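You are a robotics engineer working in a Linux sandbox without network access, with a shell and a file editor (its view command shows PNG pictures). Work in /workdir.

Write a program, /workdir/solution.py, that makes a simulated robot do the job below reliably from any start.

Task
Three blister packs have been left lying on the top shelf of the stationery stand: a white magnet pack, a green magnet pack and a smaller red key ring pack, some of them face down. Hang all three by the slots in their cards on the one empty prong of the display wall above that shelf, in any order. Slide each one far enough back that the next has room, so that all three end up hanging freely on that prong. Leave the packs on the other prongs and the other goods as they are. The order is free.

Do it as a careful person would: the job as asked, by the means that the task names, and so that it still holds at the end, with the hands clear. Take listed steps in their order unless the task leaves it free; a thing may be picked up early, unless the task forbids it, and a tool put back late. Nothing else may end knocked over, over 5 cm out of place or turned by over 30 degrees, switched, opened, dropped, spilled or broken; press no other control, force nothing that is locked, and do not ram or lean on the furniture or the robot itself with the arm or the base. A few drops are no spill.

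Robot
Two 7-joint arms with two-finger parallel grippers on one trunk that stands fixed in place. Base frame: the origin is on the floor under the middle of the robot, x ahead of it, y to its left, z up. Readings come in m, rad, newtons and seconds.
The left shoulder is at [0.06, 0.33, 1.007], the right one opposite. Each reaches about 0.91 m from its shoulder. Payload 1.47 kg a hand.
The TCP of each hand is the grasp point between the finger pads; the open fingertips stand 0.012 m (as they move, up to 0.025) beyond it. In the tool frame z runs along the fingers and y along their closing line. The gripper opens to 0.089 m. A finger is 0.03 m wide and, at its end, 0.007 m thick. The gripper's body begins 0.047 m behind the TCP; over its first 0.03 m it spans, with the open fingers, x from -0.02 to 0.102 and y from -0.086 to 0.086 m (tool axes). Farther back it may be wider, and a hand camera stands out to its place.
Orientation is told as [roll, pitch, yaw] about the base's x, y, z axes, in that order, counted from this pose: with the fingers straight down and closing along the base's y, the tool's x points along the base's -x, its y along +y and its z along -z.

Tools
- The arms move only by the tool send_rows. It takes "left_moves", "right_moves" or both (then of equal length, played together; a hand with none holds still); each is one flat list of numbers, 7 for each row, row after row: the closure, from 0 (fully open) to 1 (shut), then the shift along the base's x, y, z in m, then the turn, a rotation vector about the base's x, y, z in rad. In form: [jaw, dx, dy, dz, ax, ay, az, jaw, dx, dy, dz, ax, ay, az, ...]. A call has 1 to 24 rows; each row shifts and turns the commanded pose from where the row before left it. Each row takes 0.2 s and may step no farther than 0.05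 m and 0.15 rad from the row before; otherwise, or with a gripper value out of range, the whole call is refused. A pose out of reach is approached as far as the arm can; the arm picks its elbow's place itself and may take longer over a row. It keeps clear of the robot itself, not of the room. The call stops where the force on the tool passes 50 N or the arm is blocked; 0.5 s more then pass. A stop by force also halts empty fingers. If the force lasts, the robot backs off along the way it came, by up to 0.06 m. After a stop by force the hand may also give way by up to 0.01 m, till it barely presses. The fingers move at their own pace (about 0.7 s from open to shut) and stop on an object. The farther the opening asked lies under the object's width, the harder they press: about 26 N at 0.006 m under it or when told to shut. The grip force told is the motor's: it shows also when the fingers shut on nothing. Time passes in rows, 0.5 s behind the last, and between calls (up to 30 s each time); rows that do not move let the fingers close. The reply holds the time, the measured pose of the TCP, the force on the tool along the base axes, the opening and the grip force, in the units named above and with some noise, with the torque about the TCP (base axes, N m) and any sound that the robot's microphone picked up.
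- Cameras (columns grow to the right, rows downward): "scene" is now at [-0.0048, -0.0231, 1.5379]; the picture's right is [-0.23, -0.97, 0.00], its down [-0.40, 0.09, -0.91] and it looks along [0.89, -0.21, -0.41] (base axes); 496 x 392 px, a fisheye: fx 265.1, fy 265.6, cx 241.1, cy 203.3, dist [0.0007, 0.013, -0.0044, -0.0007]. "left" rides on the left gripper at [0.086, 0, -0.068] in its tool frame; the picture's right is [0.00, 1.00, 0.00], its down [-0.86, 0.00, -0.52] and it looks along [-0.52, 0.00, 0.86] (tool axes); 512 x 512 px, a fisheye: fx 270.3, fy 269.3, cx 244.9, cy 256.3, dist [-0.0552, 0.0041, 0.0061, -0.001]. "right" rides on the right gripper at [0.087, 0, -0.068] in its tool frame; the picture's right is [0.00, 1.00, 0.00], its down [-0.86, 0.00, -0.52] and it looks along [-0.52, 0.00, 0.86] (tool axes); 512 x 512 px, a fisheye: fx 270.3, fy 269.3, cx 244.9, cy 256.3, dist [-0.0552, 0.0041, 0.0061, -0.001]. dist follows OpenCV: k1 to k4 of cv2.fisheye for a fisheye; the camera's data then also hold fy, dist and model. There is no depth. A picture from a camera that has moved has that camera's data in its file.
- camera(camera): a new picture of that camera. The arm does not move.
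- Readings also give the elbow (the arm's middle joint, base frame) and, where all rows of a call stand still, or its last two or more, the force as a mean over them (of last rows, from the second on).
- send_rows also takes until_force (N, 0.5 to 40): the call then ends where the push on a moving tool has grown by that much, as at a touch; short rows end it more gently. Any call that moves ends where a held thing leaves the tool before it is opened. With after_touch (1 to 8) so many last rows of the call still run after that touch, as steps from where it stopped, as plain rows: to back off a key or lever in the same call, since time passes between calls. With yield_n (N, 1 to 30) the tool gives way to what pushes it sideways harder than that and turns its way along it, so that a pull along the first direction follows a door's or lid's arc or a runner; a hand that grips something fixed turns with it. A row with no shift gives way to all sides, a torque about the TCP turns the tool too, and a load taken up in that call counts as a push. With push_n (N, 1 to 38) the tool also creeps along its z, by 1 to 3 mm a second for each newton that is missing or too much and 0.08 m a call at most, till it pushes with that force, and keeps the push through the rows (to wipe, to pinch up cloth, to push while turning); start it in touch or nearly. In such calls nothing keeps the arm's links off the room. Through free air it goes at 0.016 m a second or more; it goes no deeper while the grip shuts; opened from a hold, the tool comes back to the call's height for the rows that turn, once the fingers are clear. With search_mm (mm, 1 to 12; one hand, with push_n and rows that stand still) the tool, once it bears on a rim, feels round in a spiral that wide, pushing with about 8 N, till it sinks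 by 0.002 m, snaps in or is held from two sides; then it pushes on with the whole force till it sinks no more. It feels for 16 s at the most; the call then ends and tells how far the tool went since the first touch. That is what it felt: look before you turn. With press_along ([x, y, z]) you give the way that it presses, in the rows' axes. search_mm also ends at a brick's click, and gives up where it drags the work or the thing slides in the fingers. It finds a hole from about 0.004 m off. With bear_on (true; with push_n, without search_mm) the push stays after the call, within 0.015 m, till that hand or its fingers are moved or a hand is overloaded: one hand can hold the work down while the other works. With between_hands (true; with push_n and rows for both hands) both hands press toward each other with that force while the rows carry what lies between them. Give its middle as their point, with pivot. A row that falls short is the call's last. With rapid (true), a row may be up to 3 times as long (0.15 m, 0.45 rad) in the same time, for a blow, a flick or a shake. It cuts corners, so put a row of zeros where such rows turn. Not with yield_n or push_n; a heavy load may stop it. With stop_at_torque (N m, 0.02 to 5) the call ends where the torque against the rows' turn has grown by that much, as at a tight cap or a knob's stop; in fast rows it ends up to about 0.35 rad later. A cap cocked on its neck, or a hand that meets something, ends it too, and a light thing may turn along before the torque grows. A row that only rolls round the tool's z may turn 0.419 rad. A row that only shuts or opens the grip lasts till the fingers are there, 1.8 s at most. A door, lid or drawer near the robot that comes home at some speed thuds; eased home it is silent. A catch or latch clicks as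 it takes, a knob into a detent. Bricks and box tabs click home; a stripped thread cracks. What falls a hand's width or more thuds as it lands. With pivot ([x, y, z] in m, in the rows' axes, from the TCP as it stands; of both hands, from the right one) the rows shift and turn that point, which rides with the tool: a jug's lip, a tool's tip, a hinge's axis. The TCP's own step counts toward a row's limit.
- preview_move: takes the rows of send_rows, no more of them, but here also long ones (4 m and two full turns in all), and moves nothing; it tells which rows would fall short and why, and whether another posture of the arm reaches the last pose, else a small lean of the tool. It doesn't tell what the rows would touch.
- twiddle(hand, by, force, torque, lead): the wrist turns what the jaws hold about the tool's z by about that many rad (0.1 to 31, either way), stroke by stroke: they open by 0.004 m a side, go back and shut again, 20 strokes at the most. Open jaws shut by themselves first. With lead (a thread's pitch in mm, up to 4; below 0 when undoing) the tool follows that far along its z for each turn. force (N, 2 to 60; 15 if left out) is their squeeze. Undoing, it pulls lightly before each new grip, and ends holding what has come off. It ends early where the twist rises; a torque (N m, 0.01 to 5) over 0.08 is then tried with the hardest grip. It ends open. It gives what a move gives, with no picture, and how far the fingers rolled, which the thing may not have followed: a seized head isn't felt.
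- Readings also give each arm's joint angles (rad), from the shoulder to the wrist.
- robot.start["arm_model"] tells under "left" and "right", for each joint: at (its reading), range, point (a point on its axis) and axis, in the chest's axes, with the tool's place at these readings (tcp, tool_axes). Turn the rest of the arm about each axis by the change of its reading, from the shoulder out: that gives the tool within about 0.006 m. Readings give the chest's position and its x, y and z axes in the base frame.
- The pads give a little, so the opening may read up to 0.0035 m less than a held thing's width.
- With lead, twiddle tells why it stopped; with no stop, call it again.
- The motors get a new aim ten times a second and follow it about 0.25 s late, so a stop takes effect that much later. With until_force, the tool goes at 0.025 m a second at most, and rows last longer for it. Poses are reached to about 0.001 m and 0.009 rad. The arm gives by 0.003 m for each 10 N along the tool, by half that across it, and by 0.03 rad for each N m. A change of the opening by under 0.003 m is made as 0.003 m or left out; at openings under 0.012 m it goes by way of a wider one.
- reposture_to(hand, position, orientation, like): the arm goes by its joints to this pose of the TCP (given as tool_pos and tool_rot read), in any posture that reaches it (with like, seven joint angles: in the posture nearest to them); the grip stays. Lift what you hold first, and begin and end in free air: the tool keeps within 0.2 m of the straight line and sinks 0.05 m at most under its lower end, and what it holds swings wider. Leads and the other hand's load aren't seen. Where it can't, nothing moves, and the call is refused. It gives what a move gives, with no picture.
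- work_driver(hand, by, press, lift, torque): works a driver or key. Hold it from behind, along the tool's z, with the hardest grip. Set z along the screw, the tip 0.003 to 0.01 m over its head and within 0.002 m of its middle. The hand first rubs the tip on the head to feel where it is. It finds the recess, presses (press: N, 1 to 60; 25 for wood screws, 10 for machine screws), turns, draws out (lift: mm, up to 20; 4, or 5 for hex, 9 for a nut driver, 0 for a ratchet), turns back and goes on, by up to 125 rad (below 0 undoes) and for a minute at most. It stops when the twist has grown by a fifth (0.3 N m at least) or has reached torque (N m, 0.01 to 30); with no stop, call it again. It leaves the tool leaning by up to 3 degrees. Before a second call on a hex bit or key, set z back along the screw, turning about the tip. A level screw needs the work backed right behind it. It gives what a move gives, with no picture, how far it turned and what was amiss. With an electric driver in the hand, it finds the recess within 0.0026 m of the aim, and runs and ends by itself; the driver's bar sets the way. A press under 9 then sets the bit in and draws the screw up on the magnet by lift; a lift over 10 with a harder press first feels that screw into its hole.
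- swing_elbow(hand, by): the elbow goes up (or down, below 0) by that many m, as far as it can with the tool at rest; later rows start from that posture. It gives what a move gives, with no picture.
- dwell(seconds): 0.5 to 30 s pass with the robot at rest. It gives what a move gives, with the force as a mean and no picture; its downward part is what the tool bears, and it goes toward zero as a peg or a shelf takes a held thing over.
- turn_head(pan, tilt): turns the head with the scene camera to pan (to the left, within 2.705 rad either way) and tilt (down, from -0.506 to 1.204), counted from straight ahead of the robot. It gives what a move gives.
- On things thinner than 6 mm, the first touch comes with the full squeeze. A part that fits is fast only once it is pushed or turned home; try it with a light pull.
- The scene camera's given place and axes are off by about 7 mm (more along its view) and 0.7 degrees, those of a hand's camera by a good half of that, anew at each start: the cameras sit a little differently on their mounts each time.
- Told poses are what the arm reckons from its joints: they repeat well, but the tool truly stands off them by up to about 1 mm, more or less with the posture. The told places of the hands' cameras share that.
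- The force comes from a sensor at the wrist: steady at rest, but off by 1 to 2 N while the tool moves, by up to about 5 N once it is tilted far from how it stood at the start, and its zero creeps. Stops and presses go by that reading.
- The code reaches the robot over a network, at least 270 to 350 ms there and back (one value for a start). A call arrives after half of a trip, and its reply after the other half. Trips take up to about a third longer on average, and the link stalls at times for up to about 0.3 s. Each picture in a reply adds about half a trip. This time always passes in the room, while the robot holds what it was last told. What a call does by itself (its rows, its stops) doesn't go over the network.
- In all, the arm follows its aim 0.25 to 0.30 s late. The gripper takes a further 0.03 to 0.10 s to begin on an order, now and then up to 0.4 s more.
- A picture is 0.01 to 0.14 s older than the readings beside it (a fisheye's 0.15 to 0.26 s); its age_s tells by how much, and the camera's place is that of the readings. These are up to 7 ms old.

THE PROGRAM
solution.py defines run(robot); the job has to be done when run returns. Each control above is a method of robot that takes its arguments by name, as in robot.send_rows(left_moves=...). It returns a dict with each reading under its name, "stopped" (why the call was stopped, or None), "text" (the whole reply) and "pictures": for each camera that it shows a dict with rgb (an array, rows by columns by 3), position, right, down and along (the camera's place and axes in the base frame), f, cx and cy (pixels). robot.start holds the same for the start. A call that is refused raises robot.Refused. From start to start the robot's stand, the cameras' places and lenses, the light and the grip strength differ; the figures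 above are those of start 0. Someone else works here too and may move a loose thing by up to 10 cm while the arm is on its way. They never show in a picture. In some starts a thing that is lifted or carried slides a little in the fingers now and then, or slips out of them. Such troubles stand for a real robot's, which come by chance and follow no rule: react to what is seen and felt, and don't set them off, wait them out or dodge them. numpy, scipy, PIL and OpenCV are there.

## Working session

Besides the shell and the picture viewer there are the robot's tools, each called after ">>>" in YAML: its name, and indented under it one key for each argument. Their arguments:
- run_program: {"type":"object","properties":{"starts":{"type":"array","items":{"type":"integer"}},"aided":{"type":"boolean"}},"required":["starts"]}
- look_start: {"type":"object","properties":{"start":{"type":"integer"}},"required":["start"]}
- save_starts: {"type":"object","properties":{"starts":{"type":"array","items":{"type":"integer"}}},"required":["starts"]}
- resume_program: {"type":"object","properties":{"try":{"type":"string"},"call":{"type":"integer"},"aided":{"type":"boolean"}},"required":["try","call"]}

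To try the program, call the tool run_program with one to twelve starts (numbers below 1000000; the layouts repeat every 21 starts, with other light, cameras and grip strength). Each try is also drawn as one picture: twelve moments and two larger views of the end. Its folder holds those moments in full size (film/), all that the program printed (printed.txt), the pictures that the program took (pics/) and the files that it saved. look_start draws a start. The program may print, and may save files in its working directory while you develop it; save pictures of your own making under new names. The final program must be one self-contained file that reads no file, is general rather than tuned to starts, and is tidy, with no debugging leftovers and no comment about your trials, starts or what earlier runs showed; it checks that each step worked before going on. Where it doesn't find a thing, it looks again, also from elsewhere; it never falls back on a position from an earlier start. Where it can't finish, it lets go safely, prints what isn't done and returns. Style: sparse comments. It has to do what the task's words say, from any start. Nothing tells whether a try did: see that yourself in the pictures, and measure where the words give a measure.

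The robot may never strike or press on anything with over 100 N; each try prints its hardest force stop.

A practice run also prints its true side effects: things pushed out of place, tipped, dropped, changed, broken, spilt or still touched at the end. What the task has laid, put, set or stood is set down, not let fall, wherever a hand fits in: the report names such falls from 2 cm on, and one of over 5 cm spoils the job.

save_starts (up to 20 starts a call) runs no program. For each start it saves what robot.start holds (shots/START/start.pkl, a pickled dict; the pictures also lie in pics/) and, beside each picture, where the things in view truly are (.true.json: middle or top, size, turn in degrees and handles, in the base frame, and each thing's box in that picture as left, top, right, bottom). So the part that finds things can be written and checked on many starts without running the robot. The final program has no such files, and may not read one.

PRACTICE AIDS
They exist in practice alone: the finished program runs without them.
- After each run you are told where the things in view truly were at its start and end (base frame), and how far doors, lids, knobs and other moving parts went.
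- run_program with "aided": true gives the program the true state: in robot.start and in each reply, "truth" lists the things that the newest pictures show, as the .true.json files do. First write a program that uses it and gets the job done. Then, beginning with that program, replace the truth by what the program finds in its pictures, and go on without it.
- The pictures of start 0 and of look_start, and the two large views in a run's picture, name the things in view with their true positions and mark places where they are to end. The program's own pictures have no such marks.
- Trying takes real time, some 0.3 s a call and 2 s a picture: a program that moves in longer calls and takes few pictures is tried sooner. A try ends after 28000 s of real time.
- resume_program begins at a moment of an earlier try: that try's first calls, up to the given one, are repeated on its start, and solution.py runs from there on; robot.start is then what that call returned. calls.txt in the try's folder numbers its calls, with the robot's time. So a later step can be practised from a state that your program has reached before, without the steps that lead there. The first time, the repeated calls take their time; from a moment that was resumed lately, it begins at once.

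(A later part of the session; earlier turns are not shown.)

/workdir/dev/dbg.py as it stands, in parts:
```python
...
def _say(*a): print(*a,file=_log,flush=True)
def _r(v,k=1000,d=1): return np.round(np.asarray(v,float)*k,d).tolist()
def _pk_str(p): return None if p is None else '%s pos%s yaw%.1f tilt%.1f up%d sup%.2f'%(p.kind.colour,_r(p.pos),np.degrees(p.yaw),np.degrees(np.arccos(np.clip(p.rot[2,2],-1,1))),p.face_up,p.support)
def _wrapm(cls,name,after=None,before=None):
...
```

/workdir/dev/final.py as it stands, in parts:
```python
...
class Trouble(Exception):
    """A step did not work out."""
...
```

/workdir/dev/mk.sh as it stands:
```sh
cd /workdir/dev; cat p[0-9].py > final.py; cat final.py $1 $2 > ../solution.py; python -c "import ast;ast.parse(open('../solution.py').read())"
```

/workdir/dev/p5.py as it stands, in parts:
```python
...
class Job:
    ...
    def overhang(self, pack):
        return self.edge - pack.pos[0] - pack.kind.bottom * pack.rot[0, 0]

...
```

>>> run_program:
  starts: [100,101,102,103,104,105,106,107,108,109,110,111]

```text
start 100: the program ran to its end; ended at 367 s after 196 calls; force stops 0; side effects: none; picture: runs/021_start100/film.png
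truly, at the start (base frame, m): magnet pack middle [0.61, 0.23, 0.785], turned 180.0 degrees; empty shop hook top [0.72, 0.0, 1.24], turned -90.0 degrees; magnet pack middle [0.58, -0.108, 0.785], turned 180.0 degrees; key ring pack middle [0.58, -0.268, 0.785], turned 180.0 degrees; twine pack middle [0.699, 0.162, 1.402], turned -90.0 degrees; padlock pack middle [0.699, 0.0, 1.402], turned -90.0 degrees; binder clip pack middle [0.699, 0.162, 1.162], turned -90.0 degrees; key tag pack middle [0.699, -0.163, 1.162], turned -90.0 degrees
truly, at the end (base frame, m): magnet pack middle [0.693, 0.0, 1.162], turned -90.0 degrees; empty shop hook top [0.72, 0.0, 1.24], turned -90.0 degrees; magnet pack middle [0.741, 0.0, 1.162], turned -90.0 degrees; key ring pack middle [0.718, 0.0, 1.192], turned -90.0 degrees; sticky notes middle [0.524, -0.396, 0.805], turned -87.0 degrees; sticky notes middle [0.525, 0.363, 0.795], turned -93.0 degrees; sticky notes middle [0.524, -0.396, 0.795], turned -87.0 degrees; sticky notes middle [0.524, 0.267, 0.805], turned -87.0 degrees; sticky notes middle [0.525, 0.363, 0.785], turned -93.0 degrees; sticky notes middle [0.524, -0.396, 0.785], turned -87.0 degrees; sticky notes middle [0.524, 0.267, 0.795], turned -86.0 degrees; sticky notes middle [0.525, 0.459, 0.795], turned -93.0 degrees; key tag pack middle [0.699, 0.325, 1.162], turned -90.0 degrees; binder clip pack middle [0.698, -0.325, 1.162], turned -90.0 degrees; sticky notes middle [0.524, 0.267, 0.785], turned -86.0 degrees; sticky notes middle [0.525, 0.459, 0.785], turned -93.0 degrees
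The green magnet pack hangs on the prong.
The white magnet pack hangs on the prong.
The red key ring pack hangs on the prong.

start 101: the program ran to its end; ended at 378 s after 201 calls; force stops 0; side effects: none; picture: runs/021_start101/film.png
truly, at the start (base frame, m): magnet pack middle [0.61, 0.23, 0.785], turned 180.0 degrees; empty shop hook top [0.72, 0.0, 1.24], turned -90.0 degrees; magnet pack middle [0.58, -0.108, 0.785], turned 180.0 degrees; key ring pack middle [0.58, -0.268, 0.785], turned 180.0 degrees; twine pack middle [0.699, 0.162, 1.402], turned -90.0 degrees; padlock pack middle [0.699, 0.0, 1.402], turned -90.0 degrees; eraser pack middle [0.699, -0.163, 1.402], turned -90.0 degrees; binder clip pack middle [0.699, 0.162, 1.162], turned -90.0 degrees; key tag pack middle [0.699, -0.163, 1.162], turned -90.0 degrees
truly, at the end (base frame, m): magnet pack middle [0.696, 0.001, 1.162], turned -90.0 degrees; empty shop hook top [0.72, 0.0, 1.24], turned -90.0 degrees; magnet pack middle [0.742, 0.0, 1.162], turned -90.0 degrees; key ring pack middle [0.719, 0.0, 1.192], turned -90.0 degrees; sticky notes middle [0.524, -0.396, 0.805], turned -87.0 degrees; sticky notes middle [0.525, 0.363, 0.795], turned -93.0 degrees; sticky notes middle [0.524, -0.396, 0.795], turned -87.0 degrees; sticky notes middle [0.524, 0.267, 0.805], turned -86.0 degrees; sticky notes middle [0.525, 0.363, 0.785], turned -93.0 degrees; sticky notes middle [0.524, -0.396, 0.785], turned -87.0 degrees; sticky notes middle [0.524, 0.267, 0.795], turned -86.0 degrees; sticky notes middle [0.525, 0.459, 0.795], turned -93.0 degrees; key tag pack middle [0.699, 0.325, 1.162], turned -90.0 degrees; binder clip pack middle [0.698, -0.325, 1.162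], turned -90.0 degrees; sticky notes middle [0.524, 0.267, 0.785], turned -86.0 degrees; sticky notes middle [0.525, 0.459, 0.785], turned -93.0 degrees
The green magnet pack hangs on the prong.
The white magnet pack hangs on the prong.
The red key ring pack hangs on the prong.

start 102: the program ran to its end; ended at 379 s after 196 calls; force stops 0; side effects: none; picture: runs/021_start102/film.png
truly, at the start (base frame, m): magnet pack middle [0.61, 0.23, 0.785], turned 180.0 degrees; empty shop hook top [0.72, 0.0, 1.24], turned -90.0 degrees; magnet pack middle [0.58, -0.108, 0.785], turned 180.0 degrees; key ring pack middle [0.58, -0.268, 0.785], turned 180.0 degrees; twine pack middle [0.699, 0.162, 1.402], turned -90.0 degrees; eraser pack middle [0.699, -0.163, 1.402], turned -90.0 degrees; padlock pack middle [0.699, 0.0, 1.402], turned -90.0 degrees; binder clip pack middle [0.699, 0.162, 1.162], turned -90.0 degrees
truly, at the end (base frame, m): magnet pack middle [0.693, 0.001, 1.162], turned -90.0 degrees; empty shop hook top [0.72, 0.0, 1.24], turned -90.0 degrees; magnet pack middle [0.741, 0.001, 1.162], turned -90.0 degrees; key ring pack middle [0.718, 0.0, 1.192], turned -90.0 degrees; sticky notes middle [0.524, -0.396, 0.805], turned -87.0 degrees; sticky notes middle [0.525, 0.363, 0.795], turned -93.0 degrees; sticky notes middle [0.524, -0.396, 0.795], turned -87.0 degrees; sticky notes middle [0.524, 0.267, 0.805], turned -86.0 degrees; sticky notes middle [0.525, 0.363, 0.785], turned -93.0 degrees; sticky notes middle [0.524, -0.396, 0.785], turned -87.0 degrees; sticky notes middle [0.524, 0.267, 0.795], turned -86.0 degrees; sticky notes middle [0.525, 0.459, 0.795], turned -93.0 degrees; key tag pack middle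 [0.699, 0.325, 1.162], turned -90.0 degrees; binder clip pack middle [0.698, -0.325, 1.162], turned -90.0 degrees; sticky notes middle [0.524, 0.267, 0.785], turned -86.0 degrees; sticky notes middle [0.525, 0.459, 0.785], turned -93.0 degrees
The green magnet pack hangs on the prong.
The white magnet pack hangs on the prong.
The red key ring pack hangs on the prong.

start 103: the program ran to its end; ended at 406 s after 214 calls; force stops 0; side effects: none; picture: runs/021_start103/film.png
truly, at the start (base frame, m): magnet pack middle [0.61, 0.23, 0.785], turned 180.0 degrees; empty shop hook top [0.72, 0.0, 1.24], turned -90.0 degrees; magnet pack middle [0.58, -0.108, 0.785], turned 180.0 degrees; key ring pack middle [0.58, -0.268, 0.785], turned 180.0 degrees; twine pack middle [0.699, 0.162, 1.402], turned -90.0 degrees; eraser pack middle [0.699, -0.163, 1.402], turned -90.0 degrees; padlock pack middle [0.699, 0.0, 1.402], turned -90.0 degrees; binder clip pack middle [0.699, 0.162, 1.162], turned -90.0 degrees; key tag pack middle [0.699, -0.163, 1.162], turned -90.0 degrees
truly, at the end (base frame, m): magnet pack middle [0.694, 0.0, 1.162], turned -90.0 degrees; empty shop hook top [0.72, 0.0, 1.24], turned -90.0 degrees; magnet pack middle [0.74, 0.0, 1.162], turned -90.0 degrees; key ring pack middle [0.718, 0.0, 1.192], turned -90.0 degrees; sticky notes middle [0.524, -0.396, 0.805], turned -87.0 degrees; sticky notes middle [0.525, 0.363, 0.795], turned -93.0 degrees; sticky notes middle [0.524, 0.267, 0.805], turned -86.0 degrees; sticky notes middle [0.524, -0.396, 0.795], turned -87.0 degrees; sticky notes middle [0.525, 0.363, 0.785], turned -93.0 degrees; sticky notes middle [0.524, 0.267, 0.795], turned -86.0 degrees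; sticky notes middle [0.524, -0.396, 0.785], turned -87.0 degrees; sticky notes middle [0.525, 0.459, 0.795], turned -93.0 degrees; sticky notes middle [0.524, 0.267, 0.785], turned -86.0 degrees; key tag pack middle [0.699, 0.325, 1.162], turned -90.0 degrees; binder clip pack middle [0.698, -0.325, 1.162], turned -90.0 degrees; sticky notes middle [0.525, 0.459, 0.785], turned -93.0 degrees
Setback: the fingers missed the blister of the red key ring pack
The green magnet pack hangs on the prong.
The white magnet pack hangs on the prong.
The red key ring pack hangs on the prong.

start 104: the program ran to its end; ended at 438 s after 234 calls; force stops 0; side effects: none; picture: runs/021_start104/film.png
truly, at the start (base frame, m): magnet pack middle [0.61, 0.23, 0.785], turned 180.0 degrees; empty shop hook top [0.72, 0.0, 1.24], turned -90.0 degrees; magnet pack middle [0.58, -0.108, 0.785], turned 180.0 degrees; key ring pack middle [0.58, -0.268, 0.785], turned 180.0 degrees; twine pack middle [0.699, 0.162, 1.402], turned -90.0 degrees; padlock pack middle [0.699, 0.0, 1.402], turned -90.0 degrees; eraser pack middle [0.699, -0.163, 1.402], turned -90.0 degrees; binder clip pack middle [0.699, 0.162, 1.162], turned -90.0 degrees; key tag pack middle [0.699, -0.163, 1.162], turned -90.0 degrees
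truly, at the end (base frame, m): magnet pack middle [0.692, 0.0, 1.162], turned -90.0 degrees; empty shop hook top [0.72, 0.0, 1.24], turned -90.0 degrees; magnet pack middle [0.74, 0.001, 1.162], turned -90.0 degrees; key ring pack middle [0.715, 0.0, 1.192], turned -90.0 degrees; sticky notes middle [0.524, -0.396, 0.805], turned -87.0 degrees; sticky notes middle [0.524, -0.396, 0.795], turned -87.0 degrees; sticky notes middle [0.525, 0.363, 0.795], turned -93.0 degrees; sticky notes middle [0.524, 0.267, 0.805], turned -86.0 degrees; sticky notes middle [0.524, -0.396, 0.785], turned -87.0 degrees; sticky notes middle [0.525, 0.363, 0.785], turned -93.0 degrees; sticky notes middle [0.524, 0.267, 0.795], turned -86.0 degrees; sticky notes middle [0.525, 0.459, 0.795], turned -93.0 degrees; binder clip pack middle [0.698, -0.325, 1.162], turned -90.0 degrees; key tag pack middle [0.699, 0.325, 1.162], turned -90.0 degrees; sticky notes middle [0.524, 0.267, 0.785], turned -86.0 degrees; sticky notes middle [0.525, 0.459, 0.785], turned -93.0 degrees
Setback: the green magnet pack has moved
Setback: the green magnet pack is not seen hanging
The green magnet pack hangs on the prong.
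The white magnet pack hangs on the prong.
The red key ring pack hangs on the prong.

start 105: the program ran to its end; ended at 368 s after 197 calls; force stops 0; side effects: none; picture: runs/021_start105/film.png
truly, at the start (base frame, m): magnet pack middle [0.56, 0.23, 0.785], turned 180.0 degrees; empty shop hook top [0.67, 0.0, 1.24], turned -90.0 degrees; magnet pack middle [0.53, -0.108, 0.785], turned 180.0 degrees; key ring pack middle [0.53, -0.268, 0.785], turned 180.0 degrees; twine pack middle [0.649, 0.162, 1.402], turned -90.0 degrees; eraser pack middle [0.649, -0.163, 1.402], turned -90.0 degrees; padlock pack middle [0.649, 0.0, 1.402], turned -90.0 degrees; binder clip pack middle [0.649, 0.162, 1.162], turned -90.0 degrees; key tag pack middle [0.649, -0.163, 1.162], turned -90.0 degrees; binder clip pack middle [0.679, 0.162, 1.162], turned -90.0 degrees; twine pack middle [0.648, -0.325, 1.402], turned -90.0 degrees; eraser pack middle [0.649, 0.325, 1.402], turned -90.0 degrees; binder clip pack middle [0.648, -0.325, 1.162], turned -90.0 degrees; key tag pack middle [0.649, 0.325, 1.162], turned -90.0 degrees
truly, at the end (base frame, m): magnet pack middle [0.644, -0.001, 1.162], turned -90.0 degrees; empty shop hook top [0.67, 0.0, 1.24], turned -90.0 degrees; magnet pack middle [0.691, -0.001, 1.162], turned -90.0 degrees; key ring pack middle [0.669, 0.0, 1.192], turned -90.0 degrees; binder clip pack middle [0.648, -0.325, 1.162], turned -90.0 degrees; sticky notes middle [0.474, -0.396, 0.805], turned -87.0 degrees; key tag pack middle [0.649, 0.325, 1.162], turned -90.0 degrees; sticky notes middle [0.475, 0.363, 0.795], turned -93.0 degrees; sticky notes middle [0.474, -0.396, 0.795], turned -87.0 degrees; sticky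 notes middle [0.474, 0.267, 0.805], turned -86.0 degrees; sticky notes middle [0.475, 0.363, 0.785], turned -93.0 degrees; sticky notes middle [0.474, -0.396, 0.785], turned -87.0 degrees; sticky notes middle [0.474, 0.267, 0.795], turned -86.0 degrees; sticky notes middle [0.475, 0.459, 0.795], turned -93.0 degrees; magnet pack middle [0.648, -0.488, 1.162], turned -90.0 degrees; magnet pack middle [0.649, 0.487, 1.162], turned -90.0 degrees
The green magnet pack hangs on the prong.
The white magnet pack hangs on the prong.
The red key ring pack hangs on the prong.

start 106: the program ran to its end; ended at 366 s after 196 calls; force stops 0; side effects: none; picture: runs/021_start106/film.png
truly, at the start (base frame, m): magnet pack middle [0.56, 0.28, 0.785], turned 180.0 degrees; empty shop hook top [0.67, 0.05, 1.24], turned -90.0 degrees; magnet pack middle [0.53, -0.058, 0.785], turned 180.0 degrees; key ring pack middle [0.53, -0.218, 0.785], turned 180.0 degrees; eraser pack middle [0.649, -0.113, 1.402], turned -90.0 degrees; key tag pack middle [0.649, -0.113, 1.162], turned -90.0 degrees; padlock pack middle [0.649, 0.05, 1.402], turned -90.0 degrees; twine pack middle [0.649, 0.212, 1.402], turned -90.0 degrees; twine pack middle [0.648, -0.275, 1.402], turned -90.0 degrees; binder clip pack middle [0.649, 0.212, 1.162], turned -90.0 degrees; binder clip pack middle [0.648, -0.275, 1.162], turned -90.0 degrees; binder clip pack middle [0.679, 0.212, 1.162], turned -90.0 degrees; eraser pack middle [0.649, 0.375, 1.402], turned -90.0 degrees; binder clip pack middle [0.678, -0.275, 1.162], turned -90.0 degrees
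truly, at the end (base frame, m): magnet pack middle [0.635, 0.05, 1.162], turned -90.0 degrees; empty shop hook top [0.67, 0.05, 1.24], turned -90.0 degrees; magnet pack middle [0.689, 0.053, 1.162], turned -89.0 degrees; key ring pack middle [0.666, 0.05, 1.192], turned -90.0 degrees; key tag pack middle [0.649, 0.375, 1.162], turned -90.0 degrees; sticky notes middle [0.474, -0.346, 0.805], turned -87.0 degrees; sticky notes middle [0.474, 0.317, 0.805], turned -86.0 degrees; magnet pack middle [0.648, -0.438, 1.162], turned -90.0 degrees; sticky notes middle [0.474, -0.346, 0.795], turned -87.0 degrees; sticky notes middle [0.474, 0.317, 0.795], turned -86.0 degrees; binder clip pack middle [0.648, -0.275, 1.162], turned -90.0 degrees; sticky notes middle [0.475, 0.413, 0.795], turned -93.0 degrees; sticky notes middle [0.474, -0.346, 0.785], turned -87.0 degrees; sticky notes middle [0.474, 0.317, 0.785], turned -86.0 degrees; sticky notes middle [0.475, 0.413, 0.785], turned -93.0 degrees; binder clip pack middle [0.649, 0.212, 1.162], turned -90.0 degrees
The green magnet pack hangs on the prong.
The white magnet pack hangs on the prong.
The red key ring pack hangs on the prong.

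start 107: the program ran to its end; ended at 1146 s after 516 calls; force stops 0; side effects: none; picture: runs/021_start107/film.png
truly, at the start (base frame, m): magnet pack middle [0.61, 0.23, 0.785], turned 180.0 degrees; empty shop hook top [0.72, 0.0, 1.24], turned -90.0 degrees; magnet pack middle [0.58, -0.108, 0.785], turned 180.0 degrees; key ring pack middle [0.58, -0.268, 0.785], turned 180.0 degrees; eraser pack middle [0.699, -0.163, 1.402], turned -90.0 degrees; twine pack middle [0.699, 0.162, 1.402], turned -90.0 degrees; padlock pack middle [0.699, 0.0, 1.402], turned -90.0 degrees; binder clip pack middle [0.699, 0.162, 1.162], turned -90.0 degrees; key tag pack middle [0.699, -0.163, 1.162], turned -90.0 degrees; padlock pack middle [0.729, 0.0, 1.402], turned -90.0 degrees
truly, at the end (base frame, m): magnet pack middle [0.61, 0.23, 0.785], turned 180.0 degrees; empty shop hook top [0.72, 0.0, 1.24], turned -90.0 degrees; magnet pack middle [0.74, -0.001, 1.162], turned -89.0 degrees; key ring pack middle [0.487, -0.047, 0.785], turned 91.0 degrees; sticky notes middle [0.524, -0.396, 0.805], turned -87.0 degrees; sticky notes middle [0.525, 0.363, 0.795], turned -93.0 degrees; sticky notes middle [0.524, -0.396, 0.795], turned -87.0 degrees; sticky notes middle [0.524, 0.267, 0.805], turned -86.0 degrees; sticky notes middle [0.525, 0.363, 0.785], turned -93.0 degrees; sticky notes middle [0.524, -0.396, 0.785], turned -87.0 degrees; sticky notes middle [0.524, 0.267, 0.795], turned -86.0 degrees; sticky notes middle [0.525, 0.459, 0.795], turned -93.0 degrees; binder clip pack middle [0.698, -0.325, 1.162], turned -90.0 degrees; sticky notes middle [0.524, 0.267, 0.785], turned -86.0 degrees; sticky notes middle [0.525, 0.459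, 0.785], turned -93.0 degrees; key tag pack middle [0.699, 0.325, 1.162], turned -90.0 degrees
Setback: the red key ring pack has moved
Setback: the red key ring pack is not seen hanging
Setback: the red key ring pack has moved
Setback: the red key ring pack is not seen hanging
Setback: the red key ring pack has moved
Setback: the red key ring pack is not seen hanging
Setback: the red key ring pack has moved
Setback: the red key ring pack is not seen hanging
Setback: the red key ring pack has moved
Setback: the red key ring pack is not seen hanging
Setback: the red key ring pack has moved
Setback: the red key ring pack is not seen hanging
Setback: the red key ring pack has moved
Setback: the red key ring pack is not seen hanging
Setback: the red key ring pack has moved
Setback: the red key ring pack is not seen hanging
Setback: the red key ring pack has moved
Setback: the red key ring pack is not seen hanging
Setback: the red key ring pack has moved
Setback: the red key ring pack is not seen hanging
Setback: the red key ring pack has moved
Setback: the red key ring pack is not seen hanging
Setback: the red key ring pack has moved
Setback: the red key ring pack is not seen hanging
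Setback: the red key ring pack has moved
Setback: the red key ring pack is not seen hanging
Setback: the red key ring pack has moved
Setback: the red key ring pack is not seen hanging
Setback: the red key ring pack has moved
Setback: the red key ring pack is not seen hanging
Setback: the red key ring pack has moved
Setback: the red key ring pack is not seen hanging
Setback: the red key ring pack has moved
Setback: the red key ring pack is not seen hanging
Setback: the red key ring pack has moved
Setback: the red key ring pack is not seen hanging
Setback: the red key ring pack has moved
Setback: the red key ring pack is not seen hanging
Setback: the red key ring pack has moved
Setback: the red key ring pack is not seen hanging
Setback: the red key ring pack has moved
Setback: the red key ring pack is not seen hanging
Setback: the red key ring pack has moved
Setback: the red key ring pack is not seen hanging
Setback: the red key ring pack has moved
Setback: the red key ring pack is not seen hanging
The green magnet pack hangs on the prong.
Not done: the white magnet pack is not hung.
Not done: the red key ring pack is not hung.

start 108: the program ran to its end; ended at 374 s after 202 calls; force stops 0; side effects: none; picture: runs/021_start108/film.png
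truly, at the start (base frame, m): magnet pack middle [0.56, 0.23, 0.785], turned 180.0 degrees; empty shop hook top [0.67, 0.0, 1.24], turned -90.0 degrees; magnet pack middle [0.53, -0.108, 0.785], turned 180.0 degrees; key ring pack middle [0.53, -0.268, 0.785], turned 180.0 degrees; twine pack middle [0.649, 0.162, 1.402], turned -90.0 degrees; eraser pack middle [0.649, -0.163, 1.402], turned -90.0 degrees; padlock pack middle [0.649, 0.0, 1.402], turned -90.0 degrees; binder clip pack middle [0.649, 0.162, 1.162], turned -90.0 degrees; key tag pack middle [0.649, -0.163, 1.162], turned -90.0 degrees; twine pack middle [0.648, -0.325, 1.402], turned -90.0 degrees; eraser pack middle [0.649, 0.325, 1.402], turned -90.0 degrees; binder clip pack middle [0.679, 0.162, 1.162], turned -90.0 degrees; binder clip pack middle [0.648, -0.325, 1.162], turned -90.0 degrees; key tag pack middle [0.649, 0.325, 1.162], turned -90.0 degrees
truly, at the end (base frame, m): magnet pack middle [0.64, 0.0, 1.162], turned -90.0 degrees; empty shop hook top [0.67, 0.0, 1.24], turned -90.0 degrees; magnet pack middle [0.69, 0.0, 1.162], turned -90.0 degrees; key ring pack middle [0.667, 0.0, 1.192], turned -90.0 degrees; key tag pack middle [0.649, 0.325, 1.162], turned -90.0 degrees; sticky notes middle [0.474, -0.396, 0.805], turned -87.0 degrees; binder clip pack middle [0.648, -0.325, 1.162], turned -90.0 degrees; sticky notes middle [0.475, 0.363, 0.795], turned -93.0 degrees; sticky notes middle [0.474, 0.267, 0.805], turned -86.0 degrees; sticky notes middle [0.474, -0.396, 0.795], turned -87.0 degrees; sticky notes middle [0.475, 0.363, 0.785], turned -93.0 degrees; sticky notes middle [0.474, 0.267, 0.795], turned -86.0 degrees; sticky notes middle [0.474, -0.396, 0.785], turned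 -87.0 degrees; sticky notes middle [0.475, 0.459, 0.795], turned -93.0 degrees; magnet pack middle [0.649, 0.487, 1.162], turned -90.0 degrees; magnet pack middle [0.648, -0.488, 1.162], turned -90.0 degrees
The green magnet pack hangs on the prong.
The white magnet pack hangs on the prong.
The red key ring pack hangs on the prong.

start 109: the program ran to its end; ended at 453 s after 239 calls; force stops 0; side effects: none; picture: runs/021_start109/film.png
truly, at the start (base frame, m): magnet pack middle [0.56, 0.28, 0.785], turned 180.0 degrees; empty shop hook top [0.67, 0.05, 1.24], turned -90.0 degrees; magnet pack middle [0.53, -0.058, 0.785], turned 180.0 degrees; key ring pack middle [0.53, -0.218, 0.785], turned 180.0 degrees; eraser pack middle [0.649, -0.113, 1.402], turned -90.0 degrees; padlock pack middle [0.649, 0.05, 1.402], turned -90.0 degrees; twine pack middle [0.649, 0.212, 1.402], turned -90.0 degrees; key tag pack middle [0.649, -0.113, 1.162], turned -90.0 degrees; twine pack middle [0.648, -0.275, 1.402], turned -90.0 degrees; binder clip pack middle [0.649, 0.212, 1.162], turned -90.0 degrees; binder clip pack middle [0.648, -0.275, 1.162], turned -90.0 degrees; binder clip pack middle [0.679, 0.212, 1.162], turned -90.0 degrees; eraser pack middle [0.649, 0.375, 1.402], turned -90.0 degrees; binder clip pack middle [0.678, -0.275, 1.162], turned -90.0 degrees
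truly, at the end (base frame, m): magnet pack middle [0.637, 0.049, 1.162], turned -90.0 degrees; empty shop hook top [0.67, 0.05, 1.24], turned -90.0 degrees; magnet pack middle [0.686, 0.051, 1.162], turned -90.0 degrees; key ring pack middle [0.661, 0.051, 1.192], turned -90.0 degrees; sticky notes middle [0.474, -0.346, 0.805], turned -87.0 degrees; sticky notes middle [0.474, 0.317, 0.805], turned -86.0 degrees; key tag pack middle [0.649, 0.375, 1.162], turned -90.0 degrees; sticky notes middle [0.474, -0.346, 0.795], turned -87.0 degrees; sticky notes middle [0.474, 0.317, 0.795], turned -86.0 degrees; magnet pack middle [0.648, -0.438, 1.162], turned -90.0 degrees; sticky notes middle [0.475, 0.413, 0.795], turned -93.0 degrees; binder clip pack middle [0.648, -0.275, 1.162], turned -90.0 degrees; sticky notes middle [0.474, -0.346, 0.785], turned -87.0 degrees; sticky notes middle [0.474, 0.317, 0.785], turned -86.0 degrees; sticky notes middle [0.475, 0.413, 0.785], turned -93.0 degrees; binder clip pack middle [0.649, 0.212, 1.162], turned -90.0 degrees
Setback: right arm: stopped in row 15 (right hand): the held thing left the tool; the commanded pose is now the measured one
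Setback: the red key ring pack is not seen hanging
The green magnet pack hangs on the prong.
The white magnet pack hangs on the prong.
The red key ring pack hangs on the prong.

start 110: the program ran to its end; ended at 383 s after 196 calls; force stops 0; side effects: none; picture: runs/021_start110/film.png
truly, at the start (base frame, m): magnet pack middle [0.61, 0.23, 0.785], turned 180.0 degrees; empty shop hook top [0.72, 0.0, 1.24], turned -90.0 degrees; magnet pack middle [0.58, -0.108, 0.785], turned 180.0 degrees; key ring pack middle [0.58, -0.268, 0.785], turned 180.0 degrees; twine pack middle [0.699, 0.162, 1.402], turned -90.0 degrees; eraser pack middle [0.699, -0.163, 1.402], turned -90.0 degrees; padlock pack middle [0.699, 0.0, 1.402], turned -90.0 degrees; binder clip pack middle [0.699, 0.162, 1.162], turned -90.0 degrees; key tag pack middle [0.699, -0.163, 1.162], turned -90.0 degrees
truly, at the end (base frame, m): magnet pack middle [0.694, 0.001, 1.162], turned -90.0 degrees; empty shop hook top [0.72, 0.0, 1.24], turned -90.0 degrees; magnet pack middle [0.742, 0.0, 1.162], turned -90.0 degrees; key ring pack middle [0.719, 0.0, 1.192], turned -90.0 degrees; sticky notes middle [0.524, -0.396, 0.805], turned -87.0 degrees; sticky notes middle [0.525, 0.363, 0.795], turned -93.0 degrees; sticky notes middle [0.524, -0.396, 0.795], turned -87.0 degrees; sticky notes middle [0.524, 0.267, 0.805], turned -86.0 degrees; sticky notes middle [0.525, 0.363, 0.785], turned -93.0 degrees; sticky notes middle [0.524, -0.396, 0.785], turned -87.0 degrees; sticky notes middle [0.524, 0.267, 0.795], turned -86.0 degrees; sticky notes middle [0.525, 0.459, 0.795], turned -93.0 degrees; binder clip pack middle [0.698, -0.325, 1.162], turned -90.0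 degrees; sticky notes middle [0.524, 0.267, 0.785], turned -86.0 degrees; sticky notes middle [0.525, 0.459, 0.785], turned -93.0 degrees; key tag pack middle [0.699, 0.325, 1.162], turned -90.0 degrees
The green magnet pack hangs on the prong.
The white magnet pack hangs on the prong.
The red key ring pack hangs on the prong.

start 111: the program ran to its end; ended at 458 s after 239 calls; force stops 0; side effects: none; picture: runs/021_start111/film.png
truly, at the start (base frame, m): magnet pack middle [0.56, 0.28, 0.785], turned 180.0 degrees; magnet pack middle [0.53, -0.058, 0.785], turned 180.0 degrees; key ring pack middle [0.53, -0.218, 0.785], turned 180.0 degrees; eraser pack middle [0.649, -0.113, 1.402], turned -90.0 degrees; padlock pack middle [0.649, 0.05, 1.402], turned -90.0 degrees; key tag pack middle [0.649, -0.113, 1.162], turned -90.0 degrees; binder clip pack middle [0.649, 0.212, 1.162], turned -90.0 degrees; twine pack middle [0.648, -0.275, 1.402], turned -90.0 degrees; binder clip pack middle [0.648, -0.275, 1.162], turned -90.0 degrees; binder clip pack middle [0.679, 0.212, 1.162], turned -90.0 degrees; binder clip pack middle [0.678, -0.275, 1.162], turned -90.0 degrees; eraser pack middle [0.649, 0.375, 1.402], turned -90.0 degrees
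truly, at the end (base frame, m): magnet pack middle [0.642, 0.05, 1.162], turned -90.0 degrees; empty shop hook top [0.67, 0.05, 1.24], turned -90.0 degrees; magnet pack middle [0.691, 0.049, 1.162], turned -90.0 degrees; key ring pack middle [0.668, 0.051, 1.192], turned -90.0 degrees; key tag pack middle [0.649, 0.375, 1.162], turned -90.0 degrees; sticky notes middle [0.474, -0.346, 0.805], turned -87.0 degrees; sticky notes middle [0.474, 0.317, 0.805], turned -86.0 degrees; magnet pack middle [0.648, -0.438, 1.162], turned -90.0 degrees; sticky notes middle [0.474, -0.346, 0.795], turned -87.0 degrees; sticky notes middle [0.474, 0.317, 0.795], turned -86.0 degrees; binder clip pack middle [0.648, -0.275, 1.162], turned -90.0 degrees; sticky notes middle [0.475, 0.413, 0.795], turned -93.0 degrees; sticky notes middle [0.474, -0.346, 0.785], turned -87.0 degrees; sticky notes middle [0.474, 0.317, 0.785], turned -86.0 degrees; sticky notes middle [0.475, 0.413, 0.785], turned -93.0 degrees; binder clip pack middle [0.649, 0.212, 1.162], turned -90.0 degrees
Setback: the green magnet pack has moved
Setback: the green magnet pack is not seen hanging
The green magnet pack hangs on the prong.
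The white magnet pack hangs on the prong.
The red key ring pack hangs on the prong.
```

View /workdir/runs/021_start107/film.png

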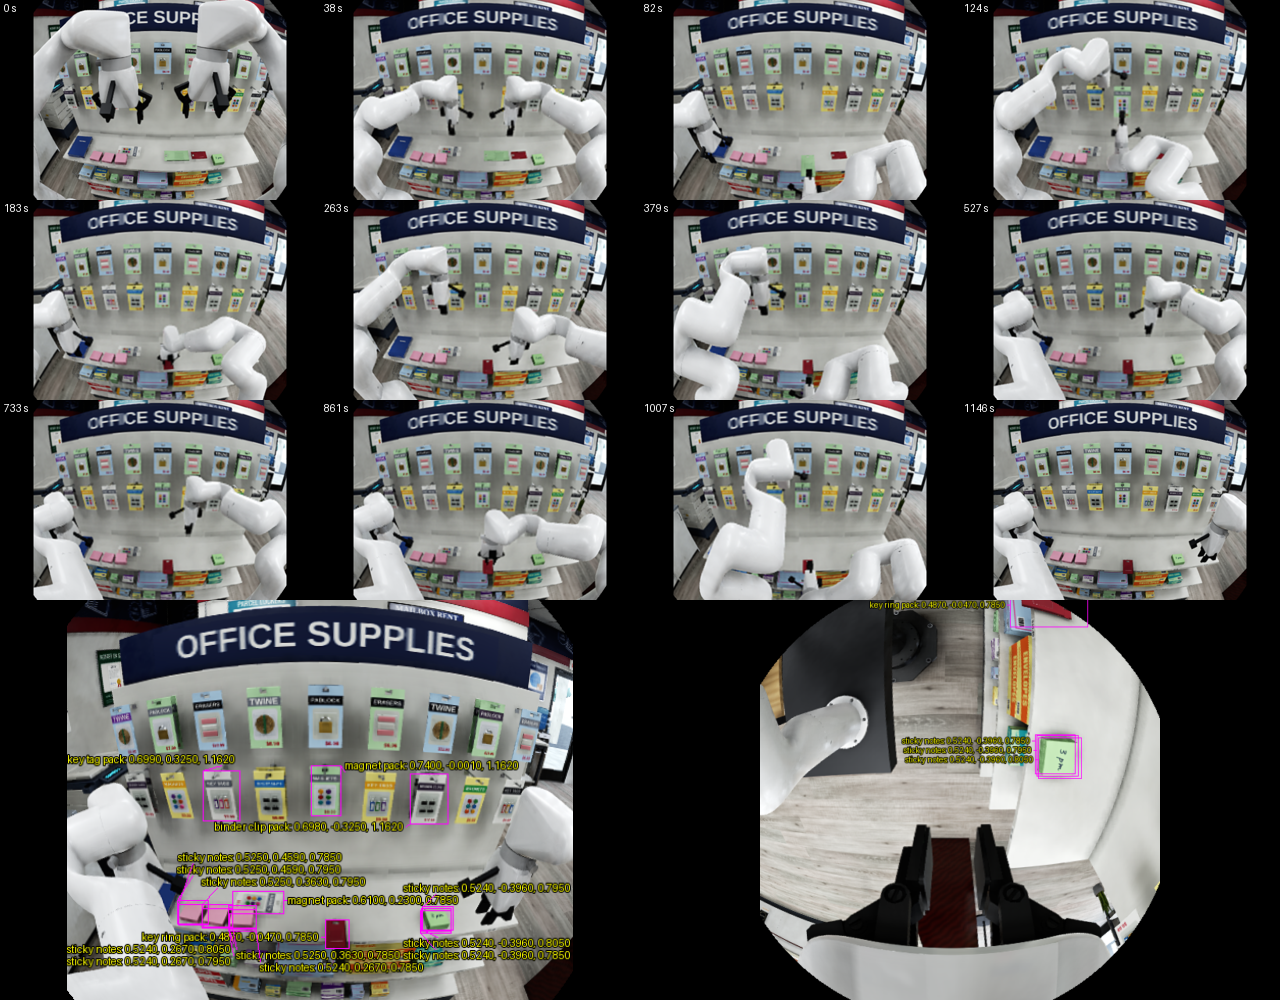

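```bash
cd /workdir; ls runs/021_start107 runs/021_start107/pics | head -80; sed -n 60,135p runs/021_start107/calls.txt | cut -c1-170; cat dev/dbg.py; cat dev/tt.py; cat dev/sm.sh
```

```text
runs/021_start107:
calls.txt
film
film.png
pics
printed.txt
solution.py

runs/021_start107/pics:
000_left.json
000_left.png
000_right.json
000_right.png
000_scene.json
000_scene.png
001_left.json
001_left.png
002_right.json
002_right.png
006_left.json
006_left.png
008_left.json
008_left.png
011_left.json
011_left.png
013_left.json
013_left.png
016_left.json
016_left.png
018_left.json
018_left.png
020_left.json
020_left.png
024_left.json
024_left.png
027_right.json
027_right.png
030_left.json
030_left.png
032_right.json
032_right.png
037_right.json
037_right.png
042_right.json
042_right.png
050_right.json
050_right.png
052_right.json
052_right.png
056_right.json
056_right.png
064_left.json
064_left.png
069_left.json
069_left.png
078_left.json
078_left.png
080_left.json
080_left.png
083_left.json
083_left.png
089_left.json
089_left.png
097_left.json
097_left.png
103_left.json
103_left.png
105_right.json
105_right.png
110_right.json
110_right.png
115_right.json
115_right.png
123_right.json
123_right.png
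125_right.json
125_right.png
128_right.json
128_right.png
135_left.json
60 109.9 s send_rows
61 112.9 s send_rows
62 113.3 s camera
63 115.5 s send_rows
64 115.8 s camera
65 117.2 s send_rows
66 117.6 s camera
67 119.4 s send_rows
68 124.1 s send_rows
69 127.8 s send_rows
70 129.5 s send_rows
71 129.9 s camera
72 131.5 s send_rows
73 136.1 s send_rows
74 137.5 s send_rows
75 139.1 s send_rows
76 141.1 s send_rows
77 141.4 s camera
78 143.8 s send_rows
79 145.7 s send_rows
80 148.9 s reposture_to
81 150.6 s send_rows
82 151.0 s camera
83 153.1 s send_rows
84 153.5 s camera
85 161.8 s send_rows
86 163.7 s send_rows
87 165.2 s send_rows
88 165.6 s camera
89 167.2 s send_rows
90 169.1 s send_rows
91 171.2 s send_rows
92 171.6 s camera
93 173.0 s send_rows
94 174.3 s send_rows
95 175.7 s send_rows
96 177.6 s send_rows
97 183.4 s send_rows
98 184.5 s send_rows
99 184.9 s camera
100 186.7 s send_rows
101 187.1 s camera
102 189.1 s send_rows
103 190.8 s send_rows
104 191.2 s camera
105 192.6 s send_rows
106 194.1 s send_rows
107 197.2 s reposture_to
108 199.2 s send_rows
109 203.1 s send_rows
110 203.5 s camera
111 204.9 s send_rows
112 206.2 s send_rows
113 209.3 s send_rows
114 212.0 s send_rows
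115 212.4 s camera
116 214.7 s send_rows
117 217.4 s send_rows
118 221.2 s reposture_to
119 222.9 s send_rows
120 223.3 s camera
121 225.4 s send_rows
122 225.8 s camera
123 233.9 s send_rows
124 237.2 s send_rows
125 240.5 s reposture_to
126 242.4 s send_rows
127 246.3 s send_rows
128 246.7 s camera
129 248.1 s send_rows
130 249.2 s send_rows
131 251.6 s send_rows
132 253.6 s send_rows
133 254.0 s camera
134 256.2 s send_rows
135 258.9 s send_rows


# ---- development hooks
import pickle as _pk, time as _tm, traceback as _tb
_log=open('log.txt','w');_n=[0]
def _say(*a): print(*a,file=_log,flush=True)
def _r(v,k=1000,d=1): return np.round(np.asarray(v,float)*k,d).tolist()
def _pk_str(p): return None if p is None else '%s pos%s yaw%.1f tilt%.1f up%d sup%.2f'%(p.kind.colour,_r(p.pos),np.degrees(p.yaw),np.degrees(np.arccos(np.clip(p.rot[2,2],-1,1))),p.face_up,p.support)
def _wrapm(cls,name,after=None,before=None):
    f=getattr(cls,name)
    def g(self,*a,**k):
        if before: before(self,a,k)
        try: r=f(self,*a,**k)
        except Exception as e:
            if not getattr(e,'_seen',0): _say('!!',name,repr(e)[:200]);e._seen=1
            raise
        if after: after(self,a,k,r)
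        return r
    setattr(cls,name,g)
def _mv(h,a,k,r):
    o=h.reply;s=h.side
    _say('  ',s[0],o['time'],'STOP '+o['stopped'][-45:] if o['stopped'] else '',_r(h.pose[0]),'e',_r(h.pose[0]-h.aim[0]),_r(turn_between(h.aim[1],h.pose[1]),1000,0),'F',o[s+'_wrist_force'],'w',o[s+'_width'],'q',_r(o[s+'_joint angles'],1),('HEARD '+o['text'].split('heard')[1][:40]) if 'heard' in o['text'] else '')
_wrapm(Hand,'follow',_mv);_wrapm(Hand,'reposture',_mv)
def _lk(h,a,k,v):
    _n[0]+=1;d=dict(v.__dict__);d['rgb']=np.float16(d['rgb']);_pk.dump(d,open('v%03d.pkl'%_n[0],'wb'));v.n=_n[0];_say('  view',_n[0],h.side)
_wrapm(Hand,'look',_lk)
_wrapm(Hand,'calibrate',lambda h,a,k,r:_say('mount',_r(h.mount)))
for _m in('slide','pull','pinch','present','thread','let_hang','back_off','push_back','lay_down','hang'):
    _wrapm(Job,_m,None,lambda j,a,k,m=_m:_say('==',m,*[_pk_str(x) if isinstance(x,Pack) else np.round(x,3) for x in a if not isinstance(x,Hand)]))
_wrapm(Job,'find_prong',lambda j,a,k,r:_say('tip',_r(j.tip),'yaw',_r(turn_between(np.eye(3),j.left.stand))))
_wrapm(Job,'find_shelf',lambda j,a,k,r:_say('shelf',_r(j.shelf),'edge',_r(j.edge)))
_wrapm(Job,'survey',lambda j,a,k,r:[_say('survey',_pk_str(p)) for p in r[0]])
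_wrapm(Job,'plan',lambda j,a,k,r:_say('plan',a[0].kind.colour,round(r[0],2)))
_wrapm(Job,'see_hanging',lambda j,a,k,r:_say('hanging',a[0].colour,r and _r(r)))
def _nh(j,a,k,r):
    p=a[0];_say('held',_r(j.held.pos),'ang %.1f'%np.degrees(j.held.rot[0,0]),'slot-tip',_r(p.pos-p.rot[:,2]*.0015-j.tip),'shelf',_r(j.shelf))
_wrapm(Job,'note_hold',_nh)
_tp=track_pack
def track_pack(view,pack,*a,**k):
    _pk.dump((pack.kind.colour,pack.pos,pack.rot,pack.face_up,a),open('t%03d.pkl'%view.n,'wb'))
    r=_tp(view,pack,*a,**k);_say('track',_pk_str(r),'d',_r((r.pos-pack.pos)@pack.rot));return r
_fp=fit_pack
_run=run
def run(robot):
    t=_tm.time();_run(robot);_say('real',round(_tm.time()-t),'cpu',round(_tm.process_time()))
import pickle,glob,sys,time
import numpy as np
src=''.join(open('/workdir/dev/'+f).read() for f in sorted(glob.glob1('/workdir/dev','p[0-9].py')))
exec(compile(src,'sol','exec'),globals())
import cam
np.set_printoptions(precision=4,suppress=True,linewidth=170)
R0=np.diag([-1.,1,-1])
def ld(f):
    d=pickle.load(open(f if f.startswith('/') else '/workdir/runs/'+f+'.pkl','rb'));return d['pic'],d['read']
def tool(o,h): return np.array(o[h+'_tool_pos']),Rotation.from_euler('xyz',o[h+'_tool_rot']).as_matrix()@R0
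def u8(im,g=200): return np.clip(im*g,0,255).astype(np.uint8)
def draw(view,lines,box=None,sc=2,g=1.):
    im=cv2.resize(u8(view.rgb**g),None,fx=sc,fy=sc,interpolation=cv2.INTER_CUBIC)
    for l in lines:
        P=view.project(l[0]+np.linspace(0,1,30)[:,None]*(l[1]-l[0]))
        for p in ((P+.5)*sc-.5):
            if 0<=p[0]<im.shape[1]-1 and 0<=p[1]<im.shape[0]-1: im[int(round(p[1])),int(round(p[0]))]=(255,0,0)
    return im if box is None else im[box[1]*sc:box[3]*sc,box[0]*sc:box[2]*sc]
def lv(run,n):
    v=View.__new__(View);v.__dict__=pickle.load(open(f'/workdir/runs/{run}/v{n:03d}.pkl','rb'));v.rgb=np.float32(v.rgb);return v
def lt(run,n):
    c,p,R,up,a=pickle.load(open(f'/workdir/runs/{run}/t{n:03d}.pkl','rb'));return Pack([k for k in KINDS if k.colour==c][0],p,R,up,1),a
def dpack(v,P,box=None,sc=1): return draw(v,P.pos+np.array(P.kind.outline((v.eye-P.pos)@P.rot,P.face_up))@P.rot.T,box,sc)
# short story of a run
for r in "$@"; do echo "--- $r"; grep -nE "^(==|!!|hanging|real|survey)|HEARD" /workdir/runs/$r/log.txt | grep -vE "== (pinch|present|let_hang|back_off)" | sed 's/, /,/g; s/ e \[.*HEARD/ HEARD/' | cut -c1-125; done
```

```bash
cd /workdir/dev && cat > x4.py <<'E'
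_sv=Job.survey;_c=[0]
def _s(j):
    _c[0]+=1
    if _c[0]>3: raise Trouble('enough')
    return _sv(j)
Job.survey=_s
_wrapm(Job,'at_edge',lambda j,a,k,r:_say('at_edge',r,_r(j.overhang(a[0])),_pk_str(a[0])))
E
sh mk.sh dbg.py x4.py
```

```text
(no output)
```

>>> run_program:
  starts: [107]

```text
start 107: the program ran to its end; ended at 303 s after 155 calls; force stops 0; side effects: none; picture: runs/022_start107/film.png
truly, at the start (base frame, m): magnet pack middle [0.61, 0.23, 0.785], turned 180.0 degrees; empty shop hook top [0.72, 0.0, 1.24], turned -90.0 degrees; magnet pack middle [0.58, -0.108, 0.785], turned 180.0 degrees; key ring pack middle [0.58, -0.268, 0.785], turned 180.0 degrees; eraser pack middle [0.699, -0.163, 1.402], turned -90.0 degrees; twine pack middle [0.699, 0.162, 1.402], turned -90.0 degrees; padlock pack middle [0.699, 0.0, 1.402], turned -90.0 degrees; binder clip pack middle [0.699, 0.162, 1.162], turned -90.0 degrees; key tag pack middle [0.699, -0.163, 1.162], turned -90.0 degrees; padlock pack middle [0.729, 0.0, 1.402], turned -90.0 degrees
truly, at the end (base frame, m): magnet pack middle [0.61, 0.23, 0.785], turned 180.0 degrees; empty shop hook top [0.72, 0.0, 1.24], turned -90.0 degrees; magnet pack middle [0.74, 0.0, 1.162], turned -89.0 degrees; key ring pack middle [0.718, -0.001, 1.192], turned -90.0 degrees; sticky notes middle [0.524, -0.396, 0.805], turned -87.0 degrees; sticky notes middle [0.524, -0.396, 0.795], turned -87.0 degrees; sticky notes middle [0.525, 0.363, 0.795], turned -93.0 degrees; sticky notes middle [0.524, 0.267, 0.805], turned -86.0 degrees; sticky notes middle [0.524, -0.396, 0.785], turned -87.0 degrees; sticky notes middle [0.525, 0.363, 0.785], turned -93.0 degrees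; sticky notes middle [0.524, 0.267, 0.795], turned -86.0 degrees; sticky notes middle [0.525, 0.459, 0.795], turned -93.0 degrees; binder clip pack middle [0.698, -0.325, 1.162], turned -90.0 degrees; key tag pack middle [0.699, 0.325, 1.162], turned -90.0 degrees; sticky notes middle [0.524, 0.267, 0.785], turned -86.0 degrees; sticky notes middle [0.525, 0.459, 0.785], turned -93.0 degrees
Setback: the red key ring pack has moved
Setback: the red key ring pack is not seen hanging
Setback: enough
The green magnet pack hangs on the prong.
Not done: the white magnet pack is not hung.
The red key ring pack hangs on the prong.
```

```bash
cd /workdir; grep -E "^(==|!!|hanging|survey|track|at_edge|shelf|mount|tip)|view" runs/022_start107/log.txt | cut -c1-170
```

```text
  view 1 left
mount [1.9, -1.9, -2.2]
  view 2 right
mount [-2.7, -1.9, 2.4]
  view 3 left
  view 4 left
  view 5 left
  view 6 left
  view 7 left
  view 8 left
  view 9 left
tip [668.5, -3.0, 1241.2] yaw [0.0, 0.0, 5.6]
  view 10 left
  view 11 right
shelf 777.5 edge 458.5
  view 12 left
  view 13 right
survey green pos[577.8, -38.6, 787.8] yaw89.8 tilt0.3 up0 sup1.00
survey white pos[615.7, 157.3, 782.5] yaw-90.1 tilt1.7 up1 sup0.95
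survey red pos[578.2, -229.8, 783.8] yaw89.4 tilt1.3 up0 sup1.00
at_edge False -118.8 green pos[577.8, -38.6, 787.8] yaw89.8 tilt0.3 up0 sup1.00
at_edge False -157.4 white pos[615.7, 157.3, 782.5] yaw-90.1 tilt1.7 up1 sup0.95
at_edge False -118.7 red pos[578.2, -229.8, 783.8] yaw89.4 tilt1.3 up0 sup1.00
== slide green pos[577.8, -38.6, 787.8] yaw89.8 tilt0.3 up0 sup1.00 0 1.567 -1.567 [ 0.508 -0.05 ]
  view 14 right
track green pos[578.3, -38.0, 788.2] yaw89.8 tilt0.1 up0 sup0.99 d [0.6, -0.5, 0.4]
  view 15 right
track green pos[578.9, -38.3, 788.3] yaw89.9 tilt0.2 up0 sup0.88 d [-0.3, -0.6, 0.2]
  view 16 right
track green pos[598.8, -48.1, 786.1] yaw0.3 tilt1.2 up0 sup0.81 d [-0.1, 0.8, -2.4]
  view 17 right
track green pos[571.1, -48.0, 785.6] yaw0.4 tilt1.3 up0 sup0.81 d [-0.3, 0.6, -0.4]
  view 18 right
track green pos[569.9, -47.3, 787.7] yaw0.2 tilt0.7 up0 sup0.92 d [-1.3, 0.8, 2.1]
at_edge True 46.1 green pos[569.9, -47.3, 787.7] yaw0.2 tilt0.7 up0 sup0.92
== hang green pos[569.9, -47.3, 787.7] yaw0.2 tilt0.7 up0 sup0.92
== pinch green pos[569.9, -47.3, 787.7] yaw0.2 tilt0.7 up0 sup0.92
  view 19 left
track green pos[574.6, -48.4, 787.3] yaw0.4 tilt0.6 up0 sup0.98 d [4.8, -1.1, -0.4]
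at_edge True 41.3 green pos[574.6, -48.4, 787.3] yaw0.4 tilt0.6 up0 sup0.98
  view 20 left
track green pos[575.0, -47.1, 787.0] yaw0.9 tilt1.1 up0 sup0.93 d [0.4, 1.3, -0.3]
== present green pos[569.9, -47.3, 787.7] yaw0.2 tilt0.7 up0 sup0.92
== thread 0.076
  view 21 left
track green pos[657.6, -0.2, 1263.1] yaw0.7 tilt33.2 up1 sup0.97 d [-1.7, 2.1, -1.3]
  view 22 left
track green pos[666.8, -2.3, 1253.7] yaw-0.0 tilt33.2 up1 sup0.95 d [-0.0, -0.1, 0.1]
  view 23 left
track green pos[743.5, -2.6, 1238.0] yaw-0.3 tilt58.8 up1 sup0.94 d [0.7, 0.6, 0.0]
== let_hang
== back_off
  view 24 left
hanging green 75.8
  view 25 left
  view 26 right
survey white pos[615.4, 157.2, 782.6] yaw-90.1 tilt2.0 up1 sup0.98
survey red pos[577.6, -228.8, 785.9] yaw89.7 tilt0.3 up0 sup1.00
at_edge False -157.1 white pos[615.4, 157.2, 782.6] yaw-90.1 tilt2.0 up1 sup0.98
at_edge False -118.6 red pos[577.6, -228.8, 785.9] yaw89.7 tilt0.3 up0 sup1.00
== slide red pos[577.6, -228.8, 785.9] yaw89.7 tilt0.3 up0 sup1.00 0 1.566 -1.566 [ 0.508 -0.05 ]
  view 27 right
track red pos[577.4, -228.6, 787.5] yaw89.8 tilt0.2 up0 sup1.00 d [0.3, 0.2, 1.6]
  view 28 right
track red pos[577.7, -228.3, 788.1] yaw89.9 tilt0.1 up0 sup0.82 d [0.3, -0.3, 0.6]
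  view 29 right
track red pos[561.7, -48.2, 786.3] yaw0.9 tilt1.1 up0 sup0.75 d [-2.1, 0.2, -1.8]
  view 30 right
track red pos[528.2, -48.8, 786.1] yaw0.7 tilt1.1 up0 sup0.74 d [-0.1, -0.1, -0.2]
  view 31 right
track red pos[529.3, -48.3, 787.5] yaw0.4 tilt1.5 up0 sup0.95 d [1.1, 0.5, 1.5]
at_edge True 26.6 red pos[529.3, -48.3, 787.5] yaw0.4 tilt1.5 up0 sup0.95
== hang red pos[529.3, -48.3, 787.5] yaw0.4 tilt1.5 up0 sup0.95
== pinch red pos[529.3, -48.3, 787.5] yaw0.4 tilt1.5 up0 sup0.95
  view 32 left
track red pos[533.0, -49.0, 786.6] yaw0.9 tilt1.1 up0 sup1.00 d [3.7, -0.7, -0.9]
at_edge False 22.9 red pos[533.0, -49.0, 786.6] yaw0.9 tilt1.1 up0 sup1.00
!! pinch Trouble('the red key ring pack has moved')
== back_off
  view 33 left
hanging red None
!! hang Trouble('the red key ring pack is not seen hanging')
  view 34 left
  view 35 right
survey white pos[615.3, 156.5, 784.4] yaw-90.1 tilt0.5 up1 sup1.00
survey red pos[527.1, -49.8, 785.4] yaw0.7 tilt1.4 up0 sup1.00
at_edge False -157.0 white pos[615.3, 156.5, 784.4] yaw-90.1 tilt0.5 up1 sup1.00
at_edge True 28.8 red pos[527.1, -49.8, 785.4] yaw0.7 tilt1.4 up0 sup1.00
at_edge True 28.8 red pos[527.1, -49.8, 785.4] yaw0.7 tilt1.4 up0 sup1.00
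== hang red pos[527.1, -49.8, 785.4] yaw0.7 tilt1.4 up0 sup1.00
== pinch red pos[527.1, -49.8, 785.4] yaw0.7 tilt1.4 up0 sup1.00
  view 36 left
track red pos[532.7, -48.9, 786.4] yaw0.9 tilt1.2 up0 sup1.00 d [5.6, 0.8, 1.1]
at_edge True 23.2 red pos[532.7, -48.9, 786.4] yaw0.9 tilt1.2 up0 sup1.00
  view 37 left
track red pos[532.5, -49.0, 787.5] yaw0.8 tilt1.3 up0 sup0.94 d [-0.2, -0.1, 1.1]
== present red pos[527.1, -49.8, 785.4] yaw0.7 tilt1.4 up0 sup1.00
== thread 0.051
  view 38 left
track red pos[657.9, -2.5, 1262.6] yaw0.6 tilt33.0 up1 sup0.88 d [-1.7, 1.0, -1.0]
  view 39 left
track red pos[667.1, -3.5, 1253.1] yaw-0.2 tilt33.0 up1 sup0.91 d [-0.2, 0.4, -0.3]
  view 40 left
track red pos[717.7, -3.6, 1237.7] yaw-0.2 tilt58.6 up1 sup0.95 d [0.2, 0.4, 0.1]
== let_hang
== back_off
  view 41 left
hanging red 53.1
```

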